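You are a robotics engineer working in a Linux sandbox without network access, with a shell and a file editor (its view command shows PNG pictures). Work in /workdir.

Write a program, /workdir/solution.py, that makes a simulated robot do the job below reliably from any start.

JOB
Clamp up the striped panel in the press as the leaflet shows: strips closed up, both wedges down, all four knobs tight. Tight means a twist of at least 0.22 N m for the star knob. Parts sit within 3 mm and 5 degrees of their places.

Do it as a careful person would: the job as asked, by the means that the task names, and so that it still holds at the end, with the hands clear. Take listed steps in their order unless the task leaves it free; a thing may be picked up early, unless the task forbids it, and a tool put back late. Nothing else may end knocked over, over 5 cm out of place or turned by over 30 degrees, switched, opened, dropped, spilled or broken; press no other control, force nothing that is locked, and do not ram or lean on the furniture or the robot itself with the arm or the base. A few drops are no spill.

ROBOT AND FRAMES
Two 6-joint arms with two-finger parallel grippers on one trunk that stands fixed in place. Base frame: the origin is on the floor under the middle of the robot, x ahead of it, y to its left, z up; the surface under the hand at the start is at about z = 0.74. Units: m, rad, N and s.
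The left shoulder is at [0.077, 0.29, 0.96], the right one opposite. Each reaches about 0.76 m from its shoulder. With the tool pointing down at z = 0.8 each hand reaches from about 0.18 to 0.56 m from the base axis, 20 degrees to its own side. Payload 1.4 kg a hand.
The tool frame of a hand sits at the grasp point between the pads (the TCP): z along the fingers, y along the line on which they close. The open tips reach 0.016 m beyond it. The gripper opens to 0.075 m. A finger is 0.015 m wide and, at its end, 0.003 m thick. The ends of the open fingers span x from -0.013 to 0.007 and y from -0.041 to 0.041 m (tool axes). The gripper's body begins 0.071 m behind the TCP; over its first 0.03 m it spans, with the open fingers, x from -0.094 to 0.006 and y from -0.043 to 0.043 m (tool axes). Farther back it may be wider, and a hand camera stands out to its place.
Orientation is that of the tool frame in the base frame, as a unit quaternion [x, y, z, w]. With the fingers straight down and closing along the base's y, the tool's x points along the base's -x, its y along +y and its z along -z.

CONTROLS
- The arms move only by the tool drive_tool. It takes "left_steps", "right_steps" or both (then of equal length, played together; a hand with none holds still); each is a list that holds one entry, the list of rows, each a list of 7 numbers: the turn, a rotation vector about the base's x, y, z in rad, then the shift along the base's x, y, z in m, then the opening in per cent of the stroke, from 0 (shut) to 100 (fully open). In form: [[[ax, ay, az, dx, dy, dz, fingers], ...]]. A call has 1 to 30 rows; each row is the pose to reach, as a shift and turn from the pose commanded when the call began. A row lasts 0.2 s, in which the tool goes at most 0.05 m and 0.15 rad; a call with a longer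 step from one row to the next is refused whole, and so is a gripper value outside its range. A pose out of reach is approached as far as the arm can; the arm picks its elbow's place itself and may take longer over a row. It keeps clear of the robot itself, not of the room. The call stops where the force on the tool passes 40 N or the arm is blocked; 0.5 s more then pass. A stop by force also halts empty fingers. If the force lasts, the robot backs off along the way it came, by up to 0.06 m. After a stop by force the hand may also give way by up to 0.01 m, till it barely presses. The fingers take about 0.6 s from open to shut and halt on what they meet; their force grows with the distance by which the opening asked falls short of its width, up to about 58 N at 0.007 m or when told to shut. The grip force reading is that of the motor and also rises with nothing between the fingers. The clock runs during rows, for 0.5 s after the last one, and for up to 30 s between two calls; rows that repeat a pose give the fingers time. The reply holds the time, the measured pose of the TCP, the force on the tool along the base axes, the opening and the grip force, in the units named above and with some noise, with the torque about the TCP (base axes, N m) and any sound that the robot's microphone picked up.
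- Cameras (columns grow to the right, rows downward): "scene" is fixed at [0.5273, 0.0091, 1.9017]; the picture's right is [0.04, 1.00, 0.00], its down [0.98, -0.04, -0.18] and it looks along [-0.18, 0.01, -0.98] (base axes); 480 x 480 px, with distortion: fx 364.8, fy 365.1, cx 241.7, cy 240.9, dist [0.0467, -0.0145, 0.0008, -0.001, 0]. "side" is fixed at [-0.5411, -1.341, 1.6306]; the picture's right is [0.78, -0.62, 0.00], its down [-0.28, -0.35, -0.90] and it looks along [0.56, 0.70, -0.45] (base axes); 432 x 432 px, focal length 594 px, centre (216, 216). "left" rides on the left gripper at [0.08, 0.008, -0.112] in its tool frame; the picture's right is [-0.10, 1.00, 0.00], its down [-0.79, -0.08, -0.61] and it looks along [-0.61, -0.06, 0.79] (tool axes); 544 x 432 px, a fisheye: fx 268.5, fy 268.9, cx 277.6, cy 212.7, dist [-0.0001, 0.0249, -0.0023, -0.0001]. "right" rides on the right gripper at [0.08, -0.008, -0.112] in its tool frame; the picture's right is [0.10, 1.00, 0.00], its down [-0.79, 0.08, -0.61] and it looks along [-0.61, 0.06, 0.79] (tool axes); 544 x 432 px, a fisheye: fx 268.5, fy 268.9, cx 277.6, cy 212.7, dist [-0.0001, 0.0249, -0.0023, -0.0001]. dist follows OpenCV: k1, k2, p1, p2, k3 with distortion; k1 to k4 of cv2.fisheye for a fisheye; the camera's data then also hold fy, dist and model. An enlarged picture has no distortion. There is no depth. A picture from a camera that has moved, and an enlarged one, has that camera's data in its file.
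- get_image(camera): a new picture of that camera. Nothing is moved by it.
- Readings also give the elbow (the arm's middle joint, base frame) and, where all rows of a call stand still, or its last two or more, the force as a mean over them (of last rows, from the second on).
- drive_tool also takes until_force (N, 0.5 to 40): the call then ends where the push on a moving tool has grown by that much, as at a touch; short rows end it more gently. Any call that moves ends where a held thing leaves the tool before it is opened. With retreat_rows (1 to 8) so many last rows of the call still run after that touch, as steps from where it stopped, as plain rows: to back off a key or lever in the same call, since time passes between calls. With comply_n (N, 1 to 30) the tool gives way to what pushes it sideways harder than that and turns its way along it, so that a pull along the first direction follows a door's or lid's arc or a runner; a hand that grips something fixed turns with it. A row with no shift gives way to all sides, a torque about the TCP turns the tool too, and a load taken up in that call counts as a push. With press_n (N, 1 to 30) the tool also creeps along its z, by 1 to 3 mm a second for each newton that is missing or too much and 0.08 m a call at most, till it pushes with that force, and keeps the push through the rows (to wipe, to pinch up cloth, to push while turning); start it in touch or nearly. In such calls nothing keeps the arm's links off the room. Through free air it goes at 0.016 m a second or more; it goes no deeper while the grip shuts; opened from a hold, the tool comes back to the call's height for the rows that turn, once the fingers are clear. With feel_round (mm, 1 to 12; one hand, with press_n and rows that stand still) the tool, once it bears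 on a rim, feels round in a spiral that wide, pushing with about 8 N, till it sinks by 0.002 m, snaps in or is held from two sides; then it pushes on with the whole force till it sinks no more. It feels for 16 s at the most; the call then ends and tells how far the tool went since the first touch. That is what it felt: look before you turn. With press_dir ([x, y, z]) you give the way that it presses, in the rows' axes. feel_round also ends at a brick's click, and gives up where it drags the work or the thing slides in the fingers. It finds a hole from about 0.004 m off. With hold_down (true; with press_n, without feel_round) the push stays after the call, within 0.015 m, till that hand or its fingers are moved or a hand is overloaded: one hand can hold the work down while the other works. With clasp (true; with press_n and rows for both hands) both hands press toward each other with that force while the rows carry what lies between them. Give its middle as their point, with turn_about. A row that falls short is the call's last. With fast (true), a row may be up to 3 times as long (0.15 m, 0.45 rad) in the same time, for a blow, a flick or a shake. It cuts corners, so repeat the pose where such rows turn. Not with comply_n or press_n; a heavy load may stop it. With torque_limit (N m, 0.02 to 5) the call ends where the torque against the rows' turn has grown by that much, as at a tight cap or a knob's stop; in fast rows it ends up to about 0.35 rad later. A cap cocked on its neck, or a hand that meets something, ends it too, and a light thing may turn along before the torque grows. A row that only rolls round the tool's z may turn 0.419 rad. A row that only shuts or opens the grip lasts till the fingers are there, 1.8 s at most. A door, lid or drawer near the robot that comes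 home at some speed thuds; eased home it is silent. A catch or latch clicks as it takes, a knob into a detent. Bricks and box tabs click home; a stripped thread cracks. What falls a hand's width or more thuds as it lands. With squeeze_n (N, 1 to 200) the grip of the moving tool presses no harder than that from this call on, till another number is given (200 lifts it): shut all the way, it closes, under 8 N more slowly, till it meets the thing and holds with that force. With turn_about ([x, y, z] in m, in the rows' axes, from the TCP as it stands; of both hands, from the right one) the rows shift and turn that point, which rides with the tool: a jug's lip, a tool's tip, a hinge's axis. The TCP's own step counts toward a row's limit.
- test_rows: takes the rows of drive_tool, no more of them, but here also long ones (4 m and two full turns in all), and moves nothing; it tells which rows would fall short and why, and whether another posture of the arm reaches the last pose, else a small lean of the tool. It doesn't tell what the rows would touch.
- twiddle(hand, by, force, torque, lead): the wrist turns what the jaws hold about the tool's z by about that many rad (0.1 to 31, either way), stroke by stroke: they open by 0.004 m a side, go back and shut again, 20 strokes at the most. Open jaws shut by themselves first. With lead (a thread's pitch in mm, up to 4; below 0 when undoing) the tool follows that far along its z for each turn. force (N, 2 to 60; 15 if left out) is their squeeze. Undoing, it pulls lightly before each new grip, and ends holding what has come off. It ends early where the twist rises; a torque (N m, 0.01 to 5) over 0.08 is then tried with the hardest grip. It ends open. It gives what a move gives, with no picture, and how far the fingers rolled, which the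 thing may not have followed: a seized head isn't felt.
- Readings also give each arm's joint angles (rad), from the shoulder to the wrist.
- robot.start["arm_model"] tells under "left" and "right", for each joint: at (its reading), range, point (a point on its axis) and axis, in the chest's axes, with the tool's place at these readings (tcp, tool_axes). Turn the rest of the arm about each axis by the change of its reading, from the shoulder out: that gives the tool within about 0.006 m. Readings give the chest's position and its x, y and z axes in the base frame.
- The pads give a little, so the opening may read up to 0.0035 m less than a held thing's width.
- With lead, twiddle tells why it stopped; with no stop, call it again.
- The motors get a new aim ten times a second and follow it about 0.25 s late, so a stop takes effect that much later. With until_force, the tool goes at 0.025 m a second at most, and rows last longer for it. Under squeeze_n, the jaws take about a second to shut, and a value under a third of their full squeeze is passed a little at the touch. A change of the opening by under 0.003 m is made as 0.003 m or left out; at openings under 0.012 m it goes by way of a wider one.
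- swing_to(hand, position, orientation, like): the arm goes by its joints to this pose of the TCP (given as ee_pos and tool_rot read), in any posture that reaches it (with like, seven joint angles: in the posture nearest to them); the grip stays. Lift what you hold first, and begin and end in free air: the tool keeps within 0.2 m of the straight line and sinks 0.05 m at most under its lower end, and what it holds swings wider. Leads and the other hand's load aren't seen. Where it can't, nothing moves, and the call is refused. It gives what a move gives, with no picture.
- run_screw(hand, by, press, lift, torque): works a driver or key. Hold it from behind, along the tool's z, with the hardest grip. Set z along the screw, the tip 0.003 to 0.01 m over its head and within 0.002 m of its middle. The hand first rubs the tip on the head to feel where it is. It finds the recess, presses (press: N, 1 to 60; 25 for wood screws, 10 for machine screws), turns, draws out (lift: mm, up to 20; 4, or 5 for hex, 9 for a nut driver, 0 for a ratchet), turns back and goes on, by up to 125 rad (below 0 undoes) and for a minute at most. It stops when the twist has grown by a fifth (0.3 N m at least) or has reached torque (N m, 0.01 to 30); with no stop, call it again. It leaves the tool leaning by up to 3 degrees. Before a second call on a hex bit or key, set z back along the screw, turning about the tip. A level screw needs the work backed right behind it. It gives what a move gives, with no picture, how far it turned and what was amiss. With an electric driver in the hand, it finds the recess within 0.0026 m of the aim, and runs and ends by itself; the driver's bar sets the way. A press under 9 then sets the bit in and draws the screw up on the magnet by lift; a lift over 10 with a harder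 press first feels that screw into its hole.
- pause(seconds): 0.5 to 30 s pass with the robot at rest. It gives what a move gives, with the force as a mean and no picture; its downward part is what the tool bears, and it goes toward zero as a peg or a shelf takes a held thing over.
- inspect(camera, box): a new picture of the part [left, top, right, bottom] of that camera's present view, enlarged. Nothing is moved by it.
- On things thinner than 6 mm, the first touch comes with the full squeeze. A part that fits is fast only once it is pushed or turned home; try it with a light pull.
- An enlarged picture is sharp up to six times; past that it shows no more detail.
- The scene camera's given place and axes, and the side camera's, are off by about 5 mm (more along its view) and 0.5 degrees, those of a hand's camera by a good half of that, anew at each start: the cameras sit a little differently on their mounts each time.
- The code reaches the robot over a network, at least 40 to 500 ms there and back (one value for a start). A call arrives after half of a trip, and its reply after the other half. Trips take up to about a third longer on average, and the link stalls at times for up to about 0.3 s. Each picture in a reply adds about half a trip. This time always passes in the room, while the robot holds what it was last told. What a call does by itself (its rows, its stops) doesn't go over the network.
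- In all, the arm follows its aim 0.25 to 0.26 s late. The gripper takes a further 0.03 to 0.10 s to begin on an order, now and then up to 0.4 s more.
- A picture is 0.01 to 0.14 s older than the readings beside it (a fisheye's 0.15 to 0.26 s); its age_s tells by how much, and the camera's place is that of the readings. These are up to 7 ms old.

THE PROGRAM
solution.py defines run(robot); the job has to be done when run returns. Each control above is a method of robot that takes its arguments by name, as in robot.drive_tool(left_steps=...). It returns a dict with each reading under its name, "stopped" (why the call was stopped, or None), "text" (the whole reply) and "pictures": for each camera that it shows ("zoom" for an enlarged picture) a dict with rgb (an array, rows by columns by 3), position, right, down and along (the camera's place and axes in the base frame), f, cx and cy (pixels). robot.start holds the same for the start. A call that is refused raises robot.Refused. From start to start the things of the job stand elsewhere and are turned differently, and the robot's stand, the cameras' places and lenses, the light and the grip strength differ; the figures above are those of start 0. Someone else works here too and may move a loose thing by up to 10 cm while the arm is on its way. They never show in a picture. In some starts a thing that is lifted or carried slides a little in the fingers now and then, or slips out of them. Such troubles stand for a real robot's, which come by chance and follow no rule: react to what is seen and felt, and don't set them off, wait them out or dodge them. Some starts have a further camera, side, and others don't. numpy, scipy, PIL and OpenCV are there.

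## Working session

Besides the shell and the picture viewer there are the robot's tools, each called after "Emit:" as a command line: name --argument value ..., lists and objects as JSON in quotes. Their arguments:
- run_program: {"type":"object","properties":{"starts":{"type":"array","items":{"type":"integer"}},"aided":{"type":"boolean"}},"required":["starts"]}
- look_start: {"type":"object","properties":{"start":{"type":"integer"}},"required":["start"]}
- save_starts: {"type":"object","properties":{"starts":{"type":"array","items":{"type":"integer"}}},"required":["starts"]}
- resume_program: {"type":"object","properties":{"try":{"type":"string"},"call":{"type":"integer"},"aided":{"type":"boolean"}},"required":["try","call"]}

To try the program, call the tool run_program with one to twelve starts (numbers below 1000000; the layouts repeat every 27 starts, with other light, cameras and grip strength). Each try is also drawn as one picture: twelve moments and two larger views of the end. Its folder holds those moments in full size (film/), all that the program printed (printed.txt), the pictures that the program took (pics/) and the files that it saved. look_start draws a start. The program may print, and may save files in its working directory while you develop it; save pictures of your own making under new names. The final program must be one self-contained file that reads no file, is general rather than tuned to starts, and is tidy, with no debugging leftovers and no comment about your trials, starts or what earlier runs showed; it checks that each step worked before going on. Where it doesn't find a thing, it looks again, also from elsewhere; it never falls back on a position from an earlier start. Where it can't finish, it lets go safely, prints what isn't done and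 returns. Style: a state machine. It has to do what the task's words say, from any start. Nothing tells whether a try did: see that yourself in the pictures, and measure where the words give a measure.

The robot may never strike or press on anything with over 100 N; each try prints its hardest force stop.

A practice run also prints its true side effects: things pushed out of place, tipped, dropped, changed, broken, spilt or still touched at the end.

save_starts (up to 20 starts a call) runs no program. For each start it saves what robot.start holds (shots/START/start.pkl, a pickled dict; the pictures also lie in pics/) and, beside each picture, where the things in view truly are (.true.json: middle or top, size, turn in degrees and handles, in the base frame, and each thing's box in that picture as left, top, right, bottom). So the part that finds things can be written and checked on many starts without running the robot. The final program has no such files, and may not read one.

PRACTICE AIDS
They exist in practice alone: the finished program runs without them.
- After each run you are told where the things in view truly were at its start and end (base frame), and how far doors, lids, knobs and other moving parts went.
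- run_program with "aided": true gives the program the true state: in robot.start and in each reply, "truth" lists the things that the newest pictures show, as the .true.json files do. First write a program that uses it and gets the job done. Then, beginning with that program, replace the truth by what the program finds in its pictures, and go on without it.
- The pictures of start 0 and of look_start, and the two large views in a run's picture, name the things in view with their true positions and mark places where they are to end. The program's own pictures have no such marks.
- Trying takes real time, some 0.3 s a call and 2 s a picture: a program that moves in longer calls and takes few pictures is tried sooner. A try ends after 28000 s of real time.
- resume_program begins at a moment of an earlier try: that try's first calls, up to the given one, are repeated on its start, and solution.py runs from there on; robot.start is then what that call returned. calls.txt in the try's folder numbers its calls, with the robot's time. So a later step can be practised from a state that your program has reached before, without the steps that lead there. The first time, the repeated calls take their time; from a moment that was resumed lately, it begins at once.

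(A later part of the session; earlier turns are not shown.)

Emit:
run_program --starts '[400,401,402,403,404,405,406,407,408,409,410,411]'

```text
start 400: the program ran to its end; ended at 2346 s after 1163 calls; force stops 0; side effects: none; picture: runs/060_start400/film.png
truly, at the start (base frame, m): wide ash strip middle [0.396, 0.347, 0.749], turned 0.0 degrees; narrow walnut strip middle [0.444, 0.43, 0.749], turned -173.0 degrees; narrow ash strip middle [0.43, -0.163, 0.749], turned 6.0 degrees; wide walnut strip middle [0.436, -0.229, 0.749], turned -2.0 degrees; narrow ash strip middle [0.455, 0.292, 0.749], turned 1.0 degrees; narrow walnut strip middle [0.458, 0.222, 0.749], turned -5.0 degrees; wide ash strip middle [0.418, 0.482, 0.749], turned -174.0 degrees; press wedge middle [0.631, -0.181, 0.763], turned -93.0 degrees; oak clamping bar middle [0.414, -0.288, 0.75], turned -92.0 degrees; press wedge middle [0.645, -0.098, 0.763], turned 169.0 degrees; oak clamping bar middle [0.456, -0.37, 0.75], turned -97.0 degrees; star knob middle [0.276, -0.451, 0.751], turned 158.0 degrees; star knob middle [0.536, -0.44, 0.751], turned 93.0 degrees; star knob middle [0.668, -0.32, 0.751], turned -139.0 degrees; star knob middle [0.409, -0.509, 0.751], turned 91.0 degrees; model divider middle [0.345, -0.573, 0.8], turned -90.0 degrees
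truly, at the end (base frame, m): wide ash strip middle [0.555, 0.03, 0.781], turned -90.0 degrees; narrow walnut strip middle [0.527, 0.031, 0.781], turned 90.0 degrees; narrow ash strip middle [0.45, 0.031, 0.781], turned 90.0 degrees; wide walnut strip middle [0.477, 0.03, 0.781], turned 90.0 degrees; narrow ash strip middle [0.504, 0.029, 0.781], turned -90.0 degrees; narrow walnut strip middle [0.427, 0.031, 0.781], turned -90.0 degrees; wide ash strip middle [0.399, 0.029, 0.781], turned 90.0 degrees; press wedge middle [0.367, -0.068, 0.784], turned -90.0 degrees; oak clamping bar middle [0.466, -0.024, 0.8], turned -90.0 degrees; press wedge middle [0.367, 0.131, 0.784], turned -90.0 degrees; oak clamping bar middle [0.466, 0.085, 0.8], turned -90.0 degrees; star knob middle [0.586, 0.085, 0.821], turned -175.0 degrees; star knob middle [0.344, -0.025, 0.821], turned 108.0 degrees; star knob middle [0.344, 0.085, 0.821], turned 140.0 degrees; star knob middle [0.586, -0.025, 0.821], turned 90.0 degrees; model divider middle [0.345, -0.573, 0.8], turned -90.0 degrees
done: strips closed up, both wedges down, all four knobs tight

start 401: the program ran to its end; ended at 2399 s after 1201 calls; force stops 0; side effects: none; picture: runs/060_start401/film.png
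truly, at the start (base frame, m): wide ash strip middle [0.352, 0.34, 0.749], turned 1.0 degrees; narrow walnut strip middle [0.476, 0.423, 0.749], turned -159.0 degrees; narrow ash strip middle [0.391, -0.153, 0.749], turned 2.0 degrees; wide walnut strip middle [0.363, -0.219, 0.749], turned -1.0 degrees; narrow ash strip middle [0.383, 0.279, 0.749], turned 3.0 degrees; narrow walnut strip middle [0.358, 0.215, 0.749], turned -173.0 degrees; wide ash strip middle [0.342, 0.476, 0.749], turned -179.0 degrees; press wedge middle [0.662, -0.272, 0.763], turned 173.0 degrees; oak clamping bar middle [0.343, -0.268, 0.75], turned -89.0 degrees; press wedge middle [0.404, -0.454, 0.763], turned 38.0 degrees; oak clamping bar middle [0.382, -0.345, 0.75], turned -82.0 degrees; star knob middle [0.471, -0.492, 0.751], turned 62.0 degrees; star knob middle [0.253, -0.475, 0.751], turned 160.0 degrees; star knob middle [0.616, -0.205, 0.751], turned -75.0 degrees; star knob middle [0.576, -0.272, 0.751], turned 107.0 degrees; model divider middle [0.295, -0.573, 0.8], turned -90.0 degrees
truly, at the end (base frame, m): wide ash strip middle [0.505, 0.03, 0.781], turned -90.0 degrees; narrow walnut strip middle [0.377, 0.03, 0.781], turned 90.0 degrees; narrow ash strip middle [0.454, 0.031, 0.781], turned 90.0 degrees; wide walnut strip middle [0.427, 0.029, 0.781], turned 90.0 degrees; narrow ash strip middle [0.4, 0.03, 0.781], turned -90.0 degrees; narrow walnut strip middle [0.477, 0.031, 0.781], turned 90.0 degrees; wide ash strip middle [0.349, 0.03, 0.781], turned 90.0 degrees; press wedge middle [0.317, 0.132, 0.784], turned -90.0 degrees; oak clamping bar middle [0.415, -0.025, 0.8], turned -90.0 degrees; press wedge middle [0.317, -0.07, 0.783], turned -90.0 degrees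; oak clamping bar middle [0.415, 0.086, 0.8], turned -90.0 degrees; star knob middle [0.294, 0.085, 0.821], turned 65.0 degrees; star knob middle [0.294, -0.025, 0.821], turned 144.0 degrees; star knob middle [0.536, -0.025, 0.821], turned -166.0 degrees; star knob middle [0.536, 0.085, 0.821], turned 46.0 degrees; model divider middle [0.295, -0.573, 0.8], turned -90.0 degrees
done: strips closed up, both wedges down, all four knobs tight

start 402: the program ran to its end; ended at 2355 s after 1220 calls; force stops 0; side effects: none; picture: runs/060_start402/film.png
truly, at the start (base frame, m): wide ash strip middle [0.475, 0.296, 0.749], turned 0.0 degrees; narrow walnut strip middle [0.634, 0.43, 0.749], turned -125.0 degrees; narrow ash strip middle [0.489, -0.21, 0.749], turned 0.0 degrees; wide walnut strip middle [0.475, -0.271, 0.749], turned -1.0 degrees; narrow ash strip middle [0.482, 0.235, 0.749], turned 0.0 degrees; narrow walnut strip middle [0.324, -0.068, 0.749], turned 84.0 degrees; wide ash strip middle [0.475, 0.419, 0.749], turned -180.0 degrees; press wedge middle [0.549, -0.443, 0.763], turned 34.0 degrees; oak clamping bar middle [0.485, -0.336, 0.75], turned -90.0 degrees; press wedge middle [0.663, -0.432, 0.763], turned -96.0 degrees; oak clamping bar middle [0.485, -0.394, 0.75], turned -90.0 degrees; star knob middle [0.478, -0.552, 0.751], turned 81.0 degrees; star knob middle [0.367, -0.524, 0.751], turned -117.0 degrees; star knob middle [0.318, -0.253, 0.751], turned -17.0 degrees; star knob middle [0.681, -0.272, 0.751], turned -89.0 degrees
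truly, at the end (base frame, m): wide ash strip middle [0.605, -0.019, 0.781], turned -90.0 degrees; narrow walnut strip middle [0.477, -0.02, 0.781], turned 90.0 degrees; narrow ash strip middle [0.554, -0.019, 0.781], turned 90.0 degrees; wide walnut strip middle [0.527, -0.02, 0.781], turned 90.0 degrees; narrow ash strip middle [0.5, -0.02, 0.781], turned -90.0 degrees; narrow walnut strip middle [0.577, -0.02, 0.781], turned 90.0 degrees; wide ash strip middle [0.449, -0.02, 0.781], turned 90.0 degrees; press wedge middle [0.417, 0.081, 0.783], turned -90.0 degrees; oak clamping bar middle [0.515, 0.035, 0.8], turned -90.0 degrees; press wedge middle [0.417, -0.119, 0.783], turned -90.0 degrees; oak clamping bar middle [0.515, -0.075, 0.8], turned -90.0 degrees; star knob middle [0.394, 0.035, 0.821], turned 74.0 degrees; star knob middle [0.394, -0.075, 0.821], turned -43.0 degrees; star knob middle [0.636, 0.035, 0.821], turned -77.0 degrees; star knob middle [0.636, -0.075, 0.821], turned -174.0 degrees; model divider middle [0.395, -0.623, 0.8], turned -90.0 degrees
done: strips closed up, both wedges down, all four knobs tight

start 403: the program ran to its end; ended at 2686 s after 1431 calls; force stops 0; side effects: none; picture: runs/060_start403/film.png
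truly, at the start (base frame, m): wide ash strip middle [0.481, 0.286, 0.749], turned -1.0 degrees; narrow walnut strip middle [0.629, 0.335, 0.749], turned 1.0 degrees; narrow ash strip middle [0.503, -0.202, 0.749], turned -3.0 degrees; wide walnut strip middle [0.531, -0.27, 0.749], turned 4.0 degrees; narrow ash strip middle [0.473, 0.228, 0.749], turned 3.0 degrees; narrow walnut strip middle [0.473, 0.163, 0.749], turned 2.0 degrees; wide ash strip middle [0.418, 0.43, 0.749], turned 176.0 degrees; press wedge middle [0.589, -0.459, 0.763], turned -13.0 degrees; oak clamping bar middle [0.463, -0.333, 0.75], turned -89.0 degrees; press wedge middle [0.754, -0.339, 0.763], turned -149.0 degrees; oak clamping bar middle [0.619, -0.54, 0.75], turned 100.0 degrees; star knob middle [0.323, -0.268, 0.751], turned 57.0 degrees; star knob middle [0.348, -0.436, 0.751], turned 35.0 degrees; star knob middle [0.457, -0.453, 0.751], turned 140.0 degrees; star knob middle [0.661, -0.441, 0.751], turned 99.0 degrees; model divider middle [0.395, -0.623, 0.8], turned -90.0 degrees
truly, at the end (base frame, m): wide ash strip middle [0.605, -0.019, 0.781], turned -90.0 degrees; narrow walnut strip middle [0.477, -0.02, 0.781], turned -90.0 degrees; narrow ash strip middle [0.554, -0.019, 0.781], turned 90.0 degrees; wide walnut strip middle [0.527, -0.02, 0.781], turned 90.0 degrees; narrow ash strip middle [0.5, -0.02, 0.781], turned -90.0 degrees; narrow walnut strip middle [0.577, -0.019, 0.781], turned -90.0 degrees; wide ash strip middle [0.449, -0.021, 0.781], turned 90.0 degrees; press wedge middle [0.417, -0.119, 0.783], turned -90.0 degrees; oak clamping bar middle [0.515, -0.075, 0.8], turned -90.0 degrees; press wedge middle [0.417, 0.081, 0.784], turned -90.0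 degrees; oak clamping bar middle [0.515, 0.035, 0.8], turned 90.0 degrees; star knob middle [0.394, 0.035, 0.821], turned 89.0 degrees; star knob middle [0.394, -0.075, 0.821], turned 89.0 degrees; star knob middle [0.636, 0.035, 0.821], turned 137.0 degrees; star knob middle [0.636, -0.075, 0.821], turned 12.0 degrees; model divider middle [0.395, -0.623, 0.8], turned -90.0 degrees
done: strips closed up, both wedges down, all four knobs tight

start 404: the program ran to its end; ended at 2340 s after 1281 calls; force stops 0; side effects: none; picture: runs/060_start404/film.png
truly, at the start (base frame, m): wide ash strip middle [0.503, 0.348, 0.749], turned -1.0 degrees; narrow walnut strip middle [0.42, 0.407, 0.749], turned -176.0 degrees; narrow ash strip middle [0.47, -0.154, 0.749], turned 0.0 degrees; wide walnut strip middle [0.47, -0.225, 0.749], turned -3.0 degrees; narrow ash strip middle [0.497, 0.241, 0.749], turned 7.0 degrees; narrow walnut strip middle [0.329, 0.227, 0.749], turned -91.0 degrees; wide ash strip middle [0.497, 0.493, 0.749], turned 180.0 degrees; press wedge middle [0.66, -0.317, 0.763], turned 121.0 degrees; oak clamping bar middle [0.479, -0.291, 0.75], turned -94.0 degrees; press wedge middle [0.695, -0.074, 0.763], turned 95.0 degrees; oak clamping bar middle [0.485, -0.344, 0.75], turned -90.0 degrees; star knob middle [0.576, -0.403, 0.751], turned 105.0 degrees; star knob middle [0.64, -0.457, 0.751], turned -60.0 degrees; star knob middle [0.654, -0.253, 0.751], turned -25.0 degrees; star knob middle [0.359, -0.418, 0.751], turned 116.0 degrees; model divider middle [0.395, -0.573, 0.8], turned -90.0 degrees
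truly, at the end (base frame, m): wide ash strip middle [0.605, 0.03, 0.781], turned -90.0 degrees; narrow walnut strip middle [0.477, 0.031, 0.781], turned 90.0 degrees; narrow ash strip middle [0.5, 0.03, 0.781], turned 90.0 degrees; wide walnut strip middle [0.527, 0.031, 0.781], turned 90.0 degrees; narrow ash strip middle [0.554, 0.03, 0.781], turned -90.0 degrees; narrow walnut strip middle [0.577, 0.03, 0.781], turned -90.0 degrees; wide ash strip middle [0.449, 0.031, 0.781], turned 90.0 degrees; press wedge middle [0.417, -0.069, 0.784], turned -90.0 degrees; oak clamping bar middle [0.516, 0.086, 0.8], turned -90.0 degrees; press wedge middle [0.417, 0.13, 0.785], turned -90.0 degrees; oak clamping bar middle [0.515, -0.024, 0.8], turned -90.0 degrees; star knob middle [0.394, -0.025, 0.821], turned 152.0 degrees; star knob middle [0.636, -0.025, 0.821], turned -80.0 degrees; star knob middle [0.394, 0.085, 0.821], turned -44.0 degrees; star knob middle [0.636, 0.085, 0.821], turned 110.0 degrees; model divider middle [0.395, -0.573, 0.8], turned -90.0 degrees
done: strips closed up, both wedges down, all four knobs tight

start 405: the program ran to its end; ended at 2244 s after 1166 calls; force stops 0; side effects: none; picture: runs/060_start405/film.png
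truly, at the start (base frame, m): wide ash strip middle [0.506, 0.344, 0.749], turned 11.0 degrees; narrow walnut strip middle [0.342, 0.349, 0.749], turned -162.0 degrees; narrow ash strip middle [0.47, -0.206, 0.749], turned -1.0 degrees; wide walnut strip middle [0.393, -0.263, 0.749], turned 3.0 degrees; narrow ash strip middle [0.452, 0.236, 0.749], turned -10.0 degrees; narrow walnut strip middle [0.419, 0.16, 0.749], turned 3.0 degrees; wide ash strip middle [0.425, 0.44, 0.749], turned 179.0 degrees; press wedge middle [0.621, -0.441, 0.763], turned -93.0 degrees; oak clamping bar middle [0.467, -0.337, 0.75], turned -96.0 degrees; press wedge middle [0.311, -0.138, 0.763], turned 19.0 degrees; oak clamping bar middle [0.435, -0.394, 0.75], turned -90.0 degrees; star knob middle [0.442, -0.487, 0.751], turned -8.0 degrees; star knob middle [0.629, -0.222, 0.751], turned -93.0 degrees; star knob middle [0.327, -0.513, 0.751], turned -93.0 degrees; star knob middle [0.286, -0.456, 0.751], turned 7.0 degrees; model divider middle [0.345, -0.623, 0.8], turned -90.0 degrees
truly, at the end (base frame, m): wide ash strip middle [0.555, -0.02, 0.781], turned -90.0 degrees; narrow walnut strip middle [0.427, -0.019, 0.781], turned 90.0 degrees; narrow ash strip middle [0.504, -0.02, 0.781], turned 90.0 degrees; wide walnut strip middle [0.477, -0.02, 0.781], turned 90.0 degrees; narrow ash strip middle [0.45, -0.02, 0.781], turned -90.0 degrees; narrow walnut strip middle [0.527, -0.019, 0.781], turned -90.0 degrees; wide ash strip middle [0.399, -0.02, 0.781], turned 90.0 degrees; press wedge middle [0.367, -0.12, 0.784], turned -90.0 degrees; oak clamping bar middle [0.466, 0.035, 0.8], turned -90.0 degrees; press wedge middle [0.367, 0.079, 0.784], turned -90.0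 degrees; oak clamping bar middle [0.466, -0.075, 0.8], turned -90.0 degrees; star knob middle [0.586, 0.035, 0.821], turned -85.0 degrees; star knob middle [0.344, 0.035, 0.821], turned -154.0 degrees; star knob middle [0.586, -0.075, 0.821], turned -49.0 degrees; star knob middle [0.344, -0.075, 0.821], turned 50.0 degrees; model divider middle [0.345, -0.623, 0.8], turned -90.0 degrees
done: strips closed up, both wedges down, all four knobs tight

start 406: the program ran to its end; ended at 2102 s after 1149 calls; force stops 0; side effects: none; picture: runs/060_start406/film.png
truly, at the start (base frame, m): wide ash strip middle [0.425, 0.296, 0.749], turned 0.0 degrees; narrow walnut strip middle [0.519, 0.476, 0.749], turned -21.0 degrees; narrow ash strip middle [0.439, -0.21, 0.749], turned 0.0 degrees; wide walnut strip middle [0.425, -0.271, 0.749], turned -1.0 degrees; narrow ash strip middle [0.432, 0.235, 0.749], turned 0.0 degrees; narrow walnut strip middle [0.536, 0.139, 0.749], turned -1.0 degrees; wide ash strip middle [0.425, 0.419, 0.749], turned -180.0 degrees; press wedge middle [0.462, -0.444, 0.763], turned 127.0 degrees; oak clamping bar middle [0.435, -0.336, 0.75], turned -90.0 degrees; press wedge middle [0.604, -0.327, 0.763], turned -109.0 degrees; oak clamping bar middle [0.435, -0.394, 0.75], turned -90.0 degrees; star knob middle [0.283, -0.495, 0.751], turned 73.0 degrees; star knob middle [0.458, -0.523, 0.751], turned -1.0 degrees; star knob middle [0.567, -0.481, 0.751], turned 94.0 degrees; star knob middle [0.375, -0.463, 0.751], turned -10.0 degrees; model divider middle [0.345, -0.623, 0.8], turned -90.0 degrees
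truly, at the end (base frame, m): wide ash strip middle [0.555, -0.019, 0.781], turned -90.0 degrees; narrow walnut strip middle [0.527, -0.019, 0.781], turned -90.0 degrees; narrow ash strip middle [0.504, -0.019, 0.781], turned 90.0 degrees; wide walnut strip middle [0.477, -0.02, 0.781], turned 90.0 degrees; narrow ash strip middle [0.45, -0.02, 0.781], turned -90.0 degrees; narrow walnut strip middle [0.427, -0.02, 0.781], turned -90.0 degrees; wide ash strip middle [0.399, -0.02, 0.781], turned 90.0 degrees; press wedge middle [0.367, 0.079, 0.785], turned -90.0 degrees; oak clamping bar middle [0.465, 0.035, 0.8], turned -90.0 degrees; press wedge middle [0.367, -0.12, 0.784], turned -90.0 degrees; oak clamping bar middle [0.465, -0.075, 0.8], turned -90.0 degrees; star knob middle [0.586, 0.035, 0.821], turned 137.0 degrees; star knob middle [0.344, 0.035, 0.821], turned 82.0 degrees; star knob middle [0.586, -0.075, 0.821], turned 78.0 degrees; star knob middle [0.344, -0.075, 0.821], turned 50.0 degrees; model divider middle [0.345, -0.623, 0.8], turned -90.0 degrees
done: strips closed up, both wedges down, all four knobs tight

start 407: the program ran to its end; ended at 2054 s after 1140 calls; force stops 0; side effects: none; picture: runs/060_start407/film.png
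truly, at the start (base frame, m): wide ash strip middle [0.427, 0.334, 0.749], turned -7.0 degrees; narrow walnut strip middle [0.217, 0.394, 0.749], turned 92.0 degrees; narrow ash strip middle [0.351, -0.216, 0.749], turned 5.0 degrees; wide walnut strip middle [0.46, -0.285, 0.749], turned 1.0 degrees; narrow ash strip middle [0.378, 0.246, 0.749], turned -4.0 degrees; narrow walnut strip middle [0.475, 0.172, 0.749], turned -6.0 degrees; wide ash strip middle [0.468, 0.44, 0.749], turned 178.0 degrees; press wedge middle [0.556, -0.213, 0.763], turned 5.0 degrees; oak clamping bar middle [0.357, -0.341, 0.75], turned -93.0 degrees; press wedge middle [0.613, -0.387, 0.763], turned -123.0 degrees; oak clamping bar middle [0.385, -0.394, 0.75], turned -90.0 degrees; star knob middle [0.402, -0.547, 0.751], turned -29.0 degrees; star knob middle [0.367, -0.466, 0.751], turned 111.0 degrees; star knob middle [0.265, -0.526, 0.751], turned -79.0 degrees; star knob middle [0.607, -0.455, 0.751], turned 117.0 degrees; model divider middle [0.295, -0.623, 0.8], turned -90.0 degrees
truly, at the end (base frame, m): wide ash strip middle [0.505, -0.019, 0.781], turned -90.0 degrees; narrow walnut strip middle [0.377, -0.02, 0.781], turned -90.0 degrees; narrow ash strip middle [0.454, -0.02, 0.781], turned 90.0 degrees; wide walnut strip middle [0.427, -0.02, 0.781], turned 90.0 degrees; narrow ash strip middle [0.4, -0.021, 0.781], turned -90.0 degrees; narrow walnut strip middle [0.477, -0.021, 0.781], turned -90.0 degrees; wide ash strip middle [0.349, -0.021, 0.781], turned 90.0 degrees; press wedge middle [0.317, -0.119, 0.785], turned -90.0 degrees; oak clamping bar middle [0.415, -0.074, 0.8], turned -90.0 degrees; press wedge middle [0.317, 0.08, 0.785], turned -90.0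 degrees; oak clamping bar middle [0.416, 0.035, 0.8], turned -90.0 degrees; star knob middle [0.536, 0.035, 0.821], turned -4.0 degrees; star knob middle [0.536, -0.075, 0.821], turned 133.0 degrees; star knob middle [0.294, -0.075, 0.821], turned -78.0 degrees; star knob middle [0.294, 0.035, 0.821], turned 58.0 degrees; model divider middle [0.295, -0.623, 0.8], turned -90.0 degrees
done: strips closed up, both wedges down, all four knobs tight

start 408: the program ran to its end; ended at 2432 s after 1235 calls; force stops 0; side effects: none; picture: runs/060_start408/film.png
truly, at the start (base frame, m): wide ash strip middle [0.475, 0.296, 0.749], turned 0.0 degrees; narrow walnut strip middle [0.465, 0.482, 0.749], turned 175.0 degrees; narrow ash strip middle [0.489, -0.21, 0.749], turned 0.0 degrees; wide walnut strip middle [0.475, -0.271, 0.749], turned -1.0 degrees; narrow ash strip middle [0.482, 0.235, 0.749], turned 0.0 degrees; narrow walnut strip middle [0.45, 0.16, 0.749], turned -1.0 degrees; wide ash strip middle [0.475, 0.419, 0.749], turned -180.0 degrees; press wedge middle [0.706, -0.332, 0.763], turned 164.0 degrees; oak clamping bar middle [0.485, -0.336, 0.75], turned -90.0 degrees; press wedge middle [0.635, -0.465, 0.763], turned -31.0 degrees; oak clamping bar middle [0.485, -0.394, 0.75], turned -90.0 degrees; star knob middle [0.314, -0.353, 0.751], turned 82.0 degrees; star knob middle [0.422, -0.491, 0.751], turned -149.0 degrees; star knob middle [0.334, -0.455, 0.751], turned -92.0 degrees; star knob middle [0.692, -0.403, 0.751], turned -127.0 degrees; model divider middle [0.395, -0.623, 0.8], turned -90.0 degrees
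truly, at the end (base frame, m): wide ash strip middle [0.605, -0.02, 0.781], turned -90.0 degrees; narrow walnut strip middle [0.477, -0.019, 0.781], turned 90.0 degrees; narrow ash strip middle [0.554, -0.02, 0.781], turned 90.0 degrees; wide walnut strip middle [0.527, -0.02, 0.781], turned 90.0 degrees; narrow ash strip middle [0.5, -0.021, 0.781], turned -90.0 degrees; narrow walnut strip middle [0.577, -0.019, 0.781], turned -90.0 degrees; wide ash strip middle [0.449, -0.02, 0.781], turned 90.0 degrees; press wedge middle [0.417, 0.081, 0.784], turned -90.0 degrees; oak clamping bar middle [0.515, 0.035, 0.8], turned -90.0 degrees; press wedge middle [0.417, -0.118, 0.782], turned -90.0 degrees; oak clamping bar middle [0.515, -0.075, 0.8], turned -90.0 degrees; star knob middle [0.394, -0.075, 0.821], turned 53.0 degrees; star knob middle [0.636, 0.035, 0.821], turned -134.0 degrees; star knob middle [0.636, -0.075, 0.821], turned -83.0 degrees; star knob middle [0.394, 0.035, 0.821], turned 164.0 degrees; model divider middle [0.395, -0.623, 0.8], turned -90.0 degrees
done: strips closed up, both wedges down, all four knobs tight

start 409: the program ran to its end; ended at 2459 s after 1167 calls; force stops 0; side effects: none; picture: runs/060_start409/film.png
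truly, at the start (base frame, m): wide ash strip middle [0.372, 0.379, 0.749], turned -17.0 degrees; narrow walnut strip middle [0.649, 0.431, 0.749], turned 172.0 degrees; narrow ash strip middle [0.439, -0.158, 0.749], turned 7.0 degrees; wide walnut strip middle [0.445, -0.229, 0.749], turned 3.0 degrees; narrow ash strip middle [0.402, 0.234, 0.749], turned 1.0 degrees; narrow walnut strip middle [0.287, 0.04, 0.749], turned 86.0 degrees; wide ash strip middle [0.53, 0.479, 0.749], turned -175.0 degrees; press wedge middle [0.694, -0.266, 0.763], turned -178.0 degrees; oak clamping bar middle [0.393, -0.299, 0.75], turned -91.0 degrees; press wedge middle [0.363, -0.462, 0.763], turned -2.0 degrees; oak clamping bar middle [0.442, -0.349, 0.75], turned -90.0 degrees; star knob middle [0.326, -0.407, 0.751], turned -108.0 degrees; star knob middle [0.683, -0.33, 0.751], turned 79.0 degrees; star knob middle [0.524, -0.428, 0.751], turned -29.0 degrees; star knob middle [0.273, -0.187, 0.751], turned -5.0 degrees
truly, at the end (base frame, m): wide ash strip middle [0.555, 0.03, 0.781], turned -90.0 degrees; narrow walnut strip middle [0.427, 0.031, 0.781], turned 90.0 degrees; narrow ash strip middle [0.45, 0.031, 0.781], turned 90.0 degrees; wide walnut strip middle [0.477, 0.03, 0.781], turned 90.0 degrees; narrow ash strip middle [0.504, 0.03, 0.781], turned -90.0 degrees; narrow walnut strip middle [0.527, 0.03, 0.781], turned 90.0 degrees; wide ash strip middle [0.399, 0.029, 0.781], turned 90.0 degrees; press wedge middle [0.367, 0.13, 0.784], turned -90.0 degrees; oak clamping bar middle [0.466, 0.086, 0.8], turned -90.0 degrees; press wedge middle [0.367, -0.07, 0.784], turned -90.0 degrees; oak clamping bar middle [0.464, -0.024, 0.8], turned -90.0 degrees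; star knob middle [0.586, -0.025, 0.821], turned -100.0 degrees; star knob middle [0.344, 0.085, 0.821], turned 82.0 degrees; star knob middle [0.344, -0.025, 0.821], turned -18.0 degrees; star knob middle [0.586, 0.085, 0.821], turned -65.0 degrees; model divider middle [0.345, -0.573, 0.8], turned -90.0 degrees
done: strips closed up, both wedges down, all four knobs tight

start 410: the program ran to its end; ended at 2356 s after 1349 calls; force stops 0; side effects: none; picture: runs/060_start410/film.png
truly, at the start (base frame, m): wide ash strip middle [0.42, 0.236, 0.749], turned -1.0 degrees; narrow walnut strip middle [0.445, 0.296, 0.749], turned -176.0 degrees; narrow ash strip middle [0.432, -0.259, 0.749], turned 5.0 degrees; wide walnut strip middle [0.42, -0.328, 0.749], turned -2.0 degrees; narrow ash strip middle [0.432, 0.185, 0.749], turned 0.0 degrees; narrow walnut strip middle [0.386, 0.131, 0.749], turned 5.0 degrees; wide ash strip middle [0.399, 0.391, 0.749], turned 177.0 degrees; press wedge middle [0.599, -0.292, 0.763], turned -133.0 degrees; oak clamping bar middle [0.491, -0.383, 0.75], turned -90.0 degrees; press wedge middle [0.782, -0.308, 0.763], turned 73.0 degrees; oak clamping bar middle [0.422, -0.49, 0.75], turned -79.0 degrees; star knob middle [0.252, -0.235, 0.751], turned -101.0 degrees; star knob middle [0.284, -0.411, 0.751], turned -119.0 degrees; star knob middle [0.368, -0.579, 0.751], turned 47.0 degrees; star knob middle [0.536, -0.577, 0.751], turned -14.0 degrees
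truly, at the end (base frame, m): wide ash strip middle [0.555, -0.069, 0.781], turned -90.0 degrees; narrow walnut strip middle [0.427, -0.071, 0.781], turned 90.0 degrees; narrow ash strip middle [0.504, -0.069, 0.781], turned 90.0 degrees; wide walnut strip middle [0.477, -0.07, 0.781], turned 90.0 degrees; narrow ash strip middle [0.45, -0.07, 0.781], turned -90.0 degrees; narrow walnut strip middle [0.527, -0.069, 0.781], turned 90.0 degrees; wide ash strip middle [0.399, -0.071, 0.781], turned 90.0 degrees; press wedge middle [0.367, -0.17, 0.784], turned -90.0 degrees; oak clamping bar middle [0.464, -0.124, 0.8], turned -90.0 degrees; press wedge middle [0.367, 0.031, 0.784], turned -90.0 degrees; oak clamping bar middle [0.466, -0.014, 0.8], turned -90.0 degrees; star knob middle [0.344, -0.125, 0.821], turned -137.0 degrees; star knob middle [0.586, -0.125, 0.821], turned 88.0 degrees; star knob middle [0.586, -0.015, 0.821], turned -44.0 degrees; star knob middle [0.344, -0.015, 0.821], turned -33.0 degrees; model divider middle [0.345, -0.673, 0.8], turned -90.0 degrees
done: strips closed up, both wedges down, all four knobs tight

start 411: the program ran to its end; ended at 2665 s after 1251 calls; force stops 0; side effects: none; picture: runs/060_start411/film.png
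truly, at the start (base frame, m): wide ash strip middle [0.467, 0.288, 0.749], turned -1.0 degrees; narrow walnut strip middle [0.599, 0.356, 0.749], turned 6.0 degrees; narrow ash strip middle [0.477, -0.2, 0.749], turned 1.0 degrees; wide walnut strip middle [0.327, -0.046, 0.749], turned 85.0 degrees; narrow ash strip middle [0.492, 0.229, 0.749], turned 1.0 degrees; narrow walnut strip middle [0.481, 0.179, 0.749], turned 1.0 degrees; wide ash strip middle [0.427, 0.429, 0.749], turned -175.0 degrees; press wedge middle [0.553, -0.263, 0.763], turned -12.0 degrees; oak clamping bar middle [0.462, -0.317, 0.75], turned -90.0 degrees; press wedge middle [0.639, -0.311, 0.763], turned 88.0 degrees; oak clamping bar middle [0.466, -0.376, 0.75], turned -93.0 degrees; star knob middle [0.394, -0.443, 0.751], turned 98.0 degrees; star knob middle [0.461, -0.541, 0.751], turned -35.0 degrees; star knob middle [0.452, -0.454, 0.751], turned 175.0 degrees; star knob middle [0.595, -0.473, 0.751], turned 18.0 degrees; model divider middle [0.395, -0.623, 0.8], turned -90.0 degrees
truly, at the end (base frame, m): wide ash strip middle [0.605, -0.02, 0.781], turned -90.0 degrees; narrow walnut strip middle [0.477, -0.02, 0.781], turned -90.0 degrees; narrow ash strip middle [0.554, -0.019, 0.781], turned 90.0 degrees; wide walnut strip middle [0.527, -0.02, 0.781], turned 90.0 degrees; narrow ash strip middle [0.5, -0.019, 0.781], turned -90.0 degrees; narrow walnut strip middle [0.577, -0.02, 0.781], turned -90.0 degrees; wide ash strip middle [0.449, -0.021, 0.781], turned 90.0 degrees; press wedge middle [0.418, -0.119, 0.783], turned -90.0 degrees; oak clamping bar middle [0.516, 0.036, 0.8], turned -90.0 degrees; press wedge middle [0.417, 0.08, 0.783], turned -90.0 degrees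; oak clamping bar middle [0.516, -0.075, 0.8], turned -90.0 degrees; star knob middle [0.394, -0.075, 0.821], turned 99.0 degrees; star knob middle [0.636, 0.035, 0.821], turned -31.0 degrees; star knob middle [0.394, 0.035, 0.821], turned -178.0 degrees; star knob middle [0.636, -0.075, 0.821], turned -51.0 degrees; model divider middle [0.395, -0.623, 0.8], turned -90.0 degrees
done: strips closed up, both wedges down, all four knobs tight
```

```bash
cd /workdir && ls runs/060_start400 | head; ls runs/060_start400/film; ls runs/060_start400/pics | wc -l; tail -n 12 runs/060_start400/calls.txt | cut -c1-400; cat runs/060_start400/printed.txt | head
```

```text
calls.txt
film
film.png
pics
printed.txt
solution.py
00_0s.png
01_63s.png
02_123s.png
03_205s.png
04_329s.png
05_506s.png
06_820s.png
07_1020s.png
08_1259s.png
09_1553s.png
10_1912s.png
11_2346s.png
520
1152 2320.8 s pause
1153 2321.0 s get_image
1154 2326.7 s drive_tool
1155 2327.7 s swing_to
1156 2334.1 s drive_tool
1157 2335.4 s pause
1158 2335.7 s get_image
1159 2336.1 s inspect
1160 2337.9 s pause
1161 2338.3 s get_image
1162 2344.5 s drive_tool
1163 2345.5 s swing_to
done: strips closed up, both wedges down, all four knobs tight
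```

View /workdir/runs/060_start403/film.png

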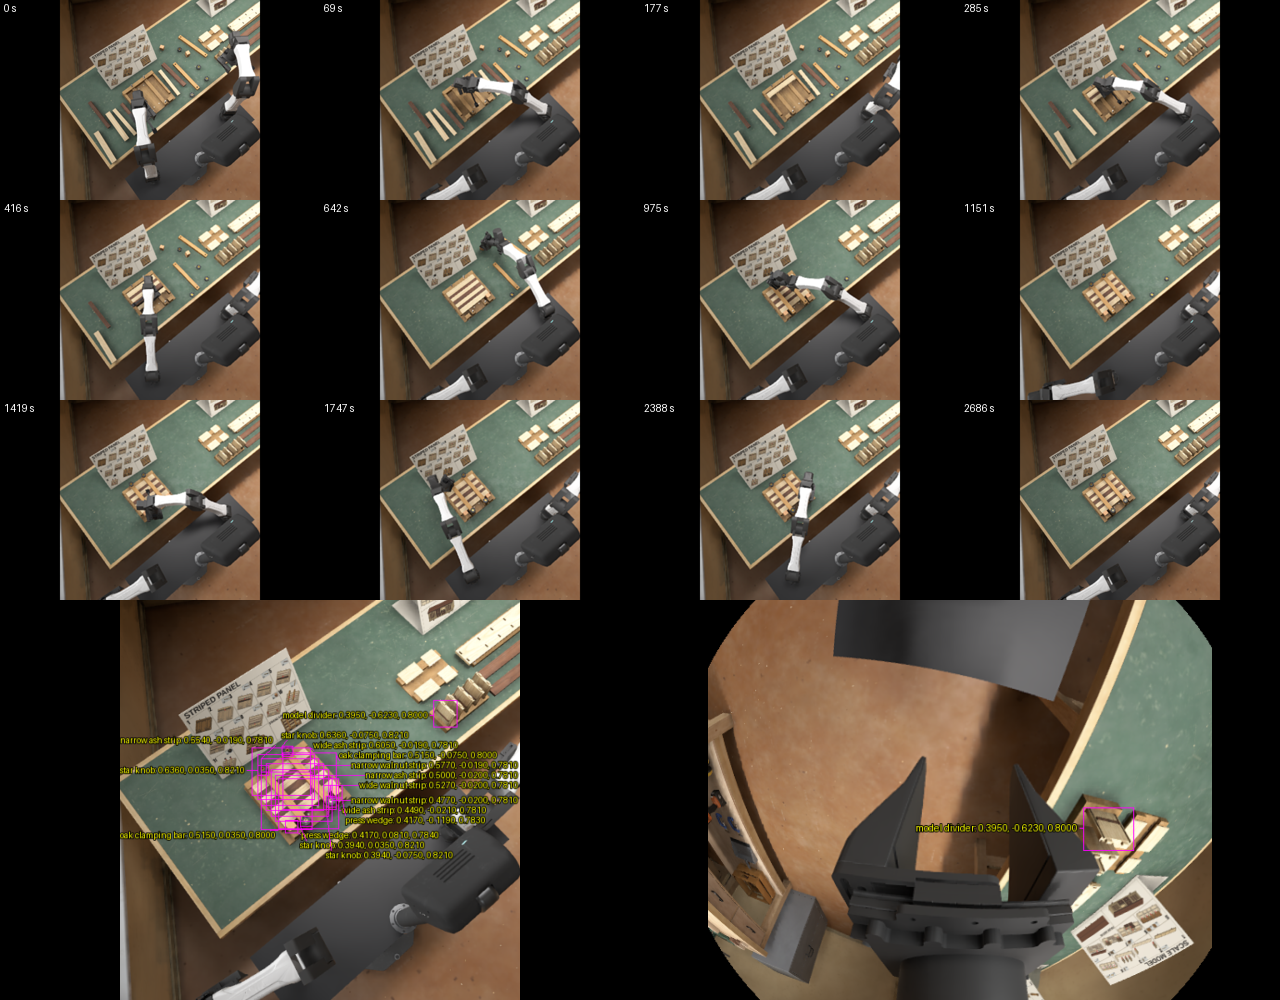

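```bash
cd /workdir && grep -n "#D" src/h_job.py src/k_run.py | cut -c1-230; grep -v "^CALL\|guess\|^move\|still" runs/059_start312/notes.txt | tail -n 70 | cut -c1-170
```

```text
src/h_job.py:42:        note("SITS", thing.kind, np.round(off * 1e3, 1).tolist())  #D
src/h_job.py:93:            note("RELAY")  #D
src/h_job.py:126:        note("strip", k, "short", short * 1e3, "slack", self.slack(k) * 1e3, np.array([self.slack(j).mean() for j in range(k)]) * 1e3)  #D
src/h_job.py:187:            note("  wedge miss", miss * 1e3, (hand.tool @ hand.grasp).twist_to(entry)[2:] * 1e3)  #D
src/h_job.py:191:                note("  wedge in", self.press.pose.inv((hand.tool @ hand.grasp).p) * 1e3)  #D
src/h_job.py:240:            note("  tap", depth * 1e3, "->", now * 1e3, self.press.pose.inv(wedge.pose.p)[:2] * 1e3)  #D
src/h_job.py:263:            note("  sunk", sunk() * 1e3, hand.force)  #D
src/h_job.py:266:                note("  seen", sunk() * 1e3)  #D
src/h_job.py:319:        note("STROKES", [(round(o[0], 1), o[1].name, o[2], len(o[3])) for o in sorted(options, key=lambda o: -o[0])[:2]])  #D
src/h_job.py:330:        note("knob turned", knob.turned, "seen higher by", behind * 1e3, height)  #D
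src/h_job.py:376:                note("  twist", round(knob.turned, 2), round(felt, 2), round(knob.twist, 2), hand.force)  #D
src/k_run.py:67:        note("SURVEY", [(t.kind, round(getattr(t, "quality", 0), 1)) for t in self.things if t not in kept])  #D
src/k_run.py:68:        note("MISSING", [kind for kind in COUNT if sum(thing.kind == kind for thing in self.things) < COUNT[kind]], "TOPPLED" * any(t.weight and t.toppled for t in self.things))  #D
src/k_run.py:148:            note("STATE", state.name, getattr(self.robot, "n", 0), getattr(self.robot, "last", {}).get("clock"))  #D
src/k_run.py:149:            DEV.hook(self, state)  #D
src/k_run.py:156:                note("TROUBLE", trouble)  #D
STROKES [(30.0, 'left', 0.0, 31), (28.2, 'left', 0.15, 31)]
look left agree 0.82 cam [-0.06  0.32 -0.15 -0.06 -1.28  1.39] [('press', 498, 0.81, 0.0), ('wide ash', 11, 1.0, 1.0), ('wide walnut', 60, 0.87, 0.48), ('wide ash', 70, 0
  pic 142
knob turned 34.0952 seen higher by 0.7112 0.02
  twist 34.47 0.12 0.07 [-4.3  3.1  1.2]
  twist 34.83 0.13 0.08 [-4.6  4.2  0.2]
  twist 35.2 0.12 0.07 [-3.5  1.7  0.2]
  twist 35.58 0.14 0.09 [-2.   2.5  1.8]
  twist 35.95 0.12 0.07 [-3.7  3.1  2.4]
  twist 36.32 0.13 0.08 [ 4.8 -0.6  0.9]
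  twist 36.7 0.12 0.07 [ 3.9 -2.   0.6]
  twist 37.08 0.14 0.09 [ 4.5 -2.4  0.9]
  twist 37.46 0.14 0.09 [ 4.5 -1.8 -0.1]
  twist 37.75 0.89 0.84 [ 3.2 -3.5  0.2]
look left agree 0.8238 cam [-0.06  0.14 -0.05 -0.37 -0.49  0.8 ] [('press', 501, 0.79, 0.0), ('wide ash', 15, 0.93, 0.91), ('wide walnut', 61, 0.8, 0.89), ('wide ash', 73
  pic 143
knob turned 37.7462 seen higher by 0.294 0.02
STATE TIGHTEN 1060 1956.2
STROKES [(9.3, 'left', 0.84, 15), (8.8, 'left', 0.93, 15)]
look left agree 0.845 cam [ 0.04  0.33 -0.17 -0.49  0.09  1.01] [('press', 68, 0.93, 0.0), ('wide ash', 51, 0.98, 0.97), ('wide walnut', 13, 0.92, 0.87), ('narrow ash', 2
  pic 144
knob turned 38.6466 seen higher by 0.2917 0.02
  twist 38.75 0.4 0.35 [ 4.2 -4.3  1.1]
  twist 38.96 0.92 0.87 [ 3.5 -5.   0.9]
  retry knob 0.75 0.2432
look left agree 0.7834 cam [ 0.14 -0.02  0.76  0.33 -0.33  0.16] [('press', 68, 0.72, 0.0), ('wide ash', 51, 0.92, 0.34), ('wide walnut', 13, 1.0, 1.0), ('narrow ash', 21
  pic 145
knob turned 38.9551 seen higher by -0.0346 0.02
STATE TIGHTEN 1076 1980.0
STROKES [(12.0, 'left', 0.84, 19), (11.4, 'left', 0.72, 17)]
look left agree 0.8236 cam [-0.01  0.02  0.19 -0.31 -0.3   0.45] [('press', 57, 0.98, 0.0), ('wide ash', 67, 0.91, 0.56), ('wide walnut', 16, 1.0, 1.0), ('narrow ash', 37
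  pic 146
knob turned 39.1757 seen higher by 0.2134 0.02
  twist 39.26 0.67 0.63 [ 2.8 -3.1  1.9]
look left agree 0.8348 cam [ 0.05 -0.14  0.15 -0.01 -0.38  0.04] [('press', 55, 0.96, 0.0), ('wide ash', 67, 0.96, 0.68), ('wide walnut', 16, 1.0, 1.0), ('narrow ash', 33
  pic 147
knob turned 39.256 seen higher by 0.2179 0.02
STATE TIGHTEN 1091 2001.7
STROKES [(30.0, 'left', 0.0, 31), (28.2, 'left', 0.15, 31)]
  retry knob 0.5481 0.434
look left agree 0.818 cam [ 0.12  0.08 -0.11  1.57 -0.74 -2.12] [('press', 391, 0.75, 0.0), ('wide ash', 64, 1.0, 1.0), ('wide walnut', 76, 1.0, 1.0), ('wide ash', 106, 0
  pic 148
knob turned 38.625 seen higher by 0.0698 0.02
  twist 38.71 0.45 0.41 [-5.7  1.8 -0.5]
  twist 38.83 0.51 0.47 [-7.1  2.   0.5]
  retry knob 0.5385 0.3251
look left agree 0.8262 cam [-0.17  0.    0.25  0.18  0.06  0.56] [('press', 384, 0.73, 0.0), ('wide ash', 60, 1.0, 1.0), ('wide walnut', 76, 1.0, 1.0), ('wide ash', 102, 
  pic 149
knob turned 38.8271 seen higher by 0.0089 0.02
STATE TIGHTEN 1107 2028.4
STROKES [(30.0, 'left', 0.0, 31), (28.2, 'left', 0.15, 31)]
look left agree 0.8245 cam [-0.21  0.16  0.07 -0.9  -0.78  0.67] [('press', 500, 0.82, 0.0), ('wide ash', 13, 1.0, 1.0), ('wide walnut', 61, 0.84, 0.33), ('wide ash', 72,
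  pic 150
knob turned 37.7462 seen higher by 0.2493 0.02
  twist 37.79 0.86 0.81 [-8.1  0.1  1.1]
look left agree 0.8306 cam [ 0.26  0.13  0.1  -0.1  -0.77 -0.22] [('press', 503, 0.82, 0.0), ('wide ash', 18, 1.0, 1.0), ('wide walnut', 63, 0.89, 0.93), ('wide ash', 71,
  pic 151
knob turned 37.7919 seen higher by 0.342 0.02
STATE CHECK 1123 2054.3
TRUTH  ba[0,-55,60] ba[0,54,60] kn[121,55,81] kn[121,-55,81] kn[-121,55,81] kn[-121,-55,81] st[90,0,41] st[62,1,41] st[39,0,41] st[12,0,41] st[-15,-1,41] st[-38,1,41] st[
look left agree 0.8014 cam [-0.27  0.25 -0.43 -0.29 -2.04  1.01] [('press', 534, 0.74, 0.0), ('wide ash', 88, 0.9, 0.61), ('wide walnut', 103, 0.83, 0.59), ('wide ash', 1
  pic 152
SITS wedge [-0.4, 0.8, 0.3, -4.0, -6.8, 5.7]
look left agree 0.8428 cam [ 0.06  0.07  0.03  0.32 -0.56  0.07] [('press', 506, 0.83, 0.0), ('wide ash', 85, 0.94, 0.78), ('wide walnut', 102, 0.91, 0.69), ('wide ash', 
  pic 153
look right agree 0.8416 cam [-0.5  -0.18 -0.19  0.03 -0.4   0.45] [('press', 589, 0.84, 0.0), ('wide ash', 76, 0.95, 0.93), ('wide walnut', 96, 0.9, 0.65), ('wide ash', 9
  pic 154
SITS wedge [-0.4, -1.3, 0.2, 5.1, -5.5, 1.0]
look right agree 0.8466 cam [-0.05  0.2   0.13  0.55 -0.55  0.48] [('press', 568, 0.8, 0.0), ('wide ash', 83, 0.92, 0.74), ('wide walnut', 101, 0.92, 0.85), ('wide ash', 
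  pic 155
```

```bash
cd /workdir && python - <<'E'
import glob,re
lo=[]
for f in sorted(glob.glob('runs/05[589]_start*/notes.txt')):
    L=open(f).read().split('STATE ')
    T=[b for b in L if b.startswith('TIGHTEN')]
    fin=[]
    for b in T[-4:]:
        m=re.findall(r'twist ([\d.]+) (-?[\d.]+) (-?[\d.]+)',b)
        if m: fin.append((float(m[-1][0]),float(m[-1][2])))
    if fin:
        lo+=[t for _,t in fin]
        print(f[5:17],len(T),fin)
import numpy as np
print(len(lo),np.min(lo),np.median(lo),np.max(lo))
E
ls tmp | grep -i leaf; ls *.png 2>/dev/null | head -30
```

```text
055_start290 8 [(39.89, 0.56), (39.78, 0.48), (38.21, 0.72), (39.92, 0.55)]
055_start291 8 [(41.15, 0.58), (39.46, 0.56), (38.37, 0.69), (39.41, 0.58)]
055_start292 8 [(40.18, 0.54), (39.78, 0.6), (38.9, 0.67), (39.45, 0.54)]
055_start293 8 [(39.79, 0.37), (39.9, 0.57), (39.1, 0.75), (39.64, 0.61)]
055_start294 8 [(39.76, 0.52), (39.5, 0.49), (37.97, 0.42), (39.35, 0.65)]
055_start295 8 [(40.08, 0.49), (40.05, 0.57), (38.63, 0.75), (39.55, 0.63)]
055_start296 8 [(39.59, 0.54), (39.47, 0.46), (38.63, 0.69), (39.37, 0.54)]
055_start297 8 [(39.91, 0.65), (39.6, 0.54), (38.93, 0.81), (39.33, 0.58)]
055_start299 8 [(39.28, 0.45), (39.86, 0.6), (39.0, 0.39), (39.24, 0.47)]
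058_start300 8 [(39.16, 0.59), (39.13, 0.85), (37.73, 0.82), (38.99, 0.85)]
058_start301 8 [(39.78, 0.47), (39.67, 0.55), (38.74, 0.85), (39.76, 0.58)]
058_start303 8 [(40.75, 0.56), (39.34, 0.44), (38.55, 0.81), (39.47, 0.53)]
058_start304 8 [(39.64, 0.5), (39.9, 0.38), (38.83, 0.87), (39.39, 0.58)]
058_start305 8 [(39.71, 0.5), (39.4, 0.5), (39.06, 0.98), (39.75, 0.7)]
058_start306 8 [(40.08, 0.61), (39.99, 0.65), (38.28, 0.59), (39.42, 0.51)]
058_start307 8 [(39.8, 0.5), (39.27, 0.53), (38.58, 0.81), (39.47, 0.62)]
058_start308 8 [(39.37, 0.86), (39.22, 0.61), (37.84, 0.77), (38.49, 0.93)]
058_start309 8 [(40.06, 0.47), (39.29, 0.47), (38.26, 0.85), (39.47, 0.52)]
058_start310 8 [(39.59, 0.64), (39.8, 0.68), (39.23, 0.9), (39.61, 0.64)]
058_start311 8 [(39.69, 0.49), (39.38, 0.55), (38.72, 0.62), (39.31, 0.56)]
059_start312 8 [(38.96, 0.87), (39.26, 0.63), (38.83, 0.47), (37.79, 0.81)]
059_start313 8 [(39.55, 0.51), (39.63, 0.45), (39.65, 0.63), (39.4, 0.57)]
059_start314 8 [(39.14, 0.41), (38.93, 0.49), (37.77, 0.76), (38.27, 0.73)]
059_start315 8 [(39.58, 0.56), (39.64, 0.6), (39.29, 0.99), (39.63, 0.65)]
059_start316 8 [(39.27, 0.8), (39.15, 0.39), (38.62, 0.94), (37.84, 0.78)]
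059_start317 8 [(39.54, 0.48), (39.47, 0.57), (39.24, 0.55), (39.77, 0.69)]
059_start318 8 [(39.76, 0.49), (39.34, 0.5), (38.91, 0.89), (39.49, 0.68)]
059_start325 8 [(39.6, 0.72), (38.98, 0.44), (37.76, 1.08), (38.9, 0.47)]
059_start329 8 [(39.8, 0.57), (39.36, 0.62), (38.84, 0.92), (39.52, 0.56)]
059_start335 8 [(39.64, 0.59), (40.14, 0.77), (39.01, 0.75), (39.48, 0.68)]
120 0.37 0.585 1.08
leaf.pkl
```

```bash
cd /workdir && ls tmp | head -150 | tr '\n' ' '; ls runs | head -12 | tr '\n' ' '; ls runs/001_start0 runs/001_start0/pics 2>/dev/null | head -60 | tr '\n' ' '
```

```text
a.jpg a.png a1.py a2.py a3.py a4.py a5.py a6.py a7.py a8.py a9.py all0.png all1.png all2.png b.jpg b.png b1.py b2.py b3.py b4.py b5.py b6.py c1.py c2.py camsa.pkl camsb.pkl drop.txt exp_top.py f.png f1.py f2.py f2a.txt f2b.txt f3.py f4.py f5.py f6.py f7.py fail_23_0.pkl final_v7.py fit1.py fit2.py fit3.py g1.py g2.py geo.pkl geo2.pkl halt.txt k1.py k2.py k3.py k4.py k5.py k6.py k7.py k8.py k9.py keep.npy l2.png l23.png lead.py leaf.pkl lf.py main_blind.py main_dev.py main_drop.py main_exp.py mounts.pkl o.txt o1 o2 off.py p1.py p2.py p3.py p4.py p5.py p6.py p7.py p8.py plans.txt presspos.pkl r1.py s0.png s1.py s2.py s3.py s3a.txt s3b.txt s4.py s5.py s6.py s7.py s8.py src_v1 src_v2 src_v3 src_v4 src_v5 src_v6 src_v7 sub.py sumrun.py t1.py v.jpg v.png views.pkl w1.py w2.py w3.py world8.pkl z.png z2.png 003_start6 004_start6 005_start6 006_start6 007_start1 007_start6 008_start14 008_start16 008_start18 008_start2 008_start23 008_start5 
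```

```bash
cd /workdir && ls -la tmp/l2.png tmp/l23.png tmp/all0.png tmp/z.png; ls runs/003_start6 runs/003_start6/pics | tr '\n' ' ' | cut -c1-1500; ls /workdir | tr '\n' ' '; cat tmp/lf.py | head -30
```

```text
-rw-r--r-- 1 agent agent 3012551 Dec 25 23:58 tmp/all0.png
-rw-r--r-- 1 agent agent  401612 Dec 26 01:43 tmp/l2.png
-rw-r--r-- 1 agent agent  375300 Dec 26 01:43 tmp/l23.png
-rw-r--r-- 1 agent agent 3280689 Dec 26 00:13 tmp/z.png
runs/003_start6: calls.txt film film.png pics printed.txt solution.py  runs/003_start6/pics: 000_left.json 000_left.png 000_right.json 000_right.png 000_scene.json 000_scene.png 000_side.json 000_side.png 001_zoom.json 001_zoom.png 002_zoom.json 002_zoom.png 003_zoom.json 003_zoom.png 004_zoom.json 004_zoom.png 005_zoom.json 005_zoom.png 006_zoom.json 006_zoom.png 007_zoom.json 007_zoom.png 
__pycache__ build.sh core.py dev.py exp_hand.py final.py final.sh freeze.sh frozen lib.py mkfinal.py nk.sh nt.sh ov.py pics plot.py runs shots solution.py src start0 tmp tools_m.py tr.sh vis.py import sys; sys.path.insert(0,'/workdir')
from dev import *
from scipy.optimize import least_squares
def dlt(P,U):
    A=[];b=[]
    for p,u in zip(P,U):
        h=np.r_[p,1]; A+= [np.r_[h,0,0,0,0,-u[0]*p],np.r_[0,0,0,0,h,-u[1]*p]]; b+=list(u)
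    return np.linalg.lstsq(np.array(A),np.array(b),rcond=None)[0]
def pr(m,P):
    h=np.c_[P,np.ones(len(P))]@np.r_[m,1].reshape(3,4).T; return h[:,:2]/h[:,2:]
def fit(img,P,U,bars,out):
    g=cv2.GaussianBlur(np.log(np.float32(img).mean(2)+5),(0,0),1.0)
    m=dlt(np.array(P),np.array(U,float)); M=np.r_[m,1].reshape(3,4); eye=-np.linalg.solve(M[:,:3],M[:,3]); print('eye',eye)
    things=[('press',SHAPES['press'],Pose())]+[('s%d'%k,strip_shape(w),Pose.flat(STRIP_X[k],0,.032,np.pi/2)) for k,(n,w,_) in enumerate(PANEL)]
    things+=[('w%d'%s,SHAPES['wedge'],Pose((-.097,s*.1,.0225))) for s in (-1,1)]
    if bars: things+=[('b%d'%s,SHAPES['bar'],Pose((0,s*STUD_Y,.05))) for s in (-1,1)]+[('k',SHAPES['knob'],Pose(s+.07*Z)) for s in STUDS]
    E=[]
    for i,(n,sh,po) in enumerate(things):
        if n=='k': continue
        Q,T=sh.P,sh.T; Q=po(Q); T=T@po.R.T; keep=np.ones(len(Q),bool)
        for _,s2,p2 in things: keep&=~s2.hides(p2.inv(Q),p2.inv(eye))
        E+=[(q,t,i) for q,t in zip(Q[keep],T[keep])]
    Q,T,I=(np.array(x) for x in zip(*E)); W=[i for i,t in enumerate(things) if t[0][0]=='w']
    v=np.r_[m,np.zeros(6)]
    def pts(v):
        q=Q.copy()
        for k,i in enumerate(W): q[I==i]+=v[11+3*k:14+3*k]*1e-3
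        return q
    for reach in (6,4,3):
        uv=pr(v[:11],pts(v)); t=unit(pr(v[:11],pts(v)+1e-4*T)-uv); n=np.c_[-t[:,1],t[:,0]]
```

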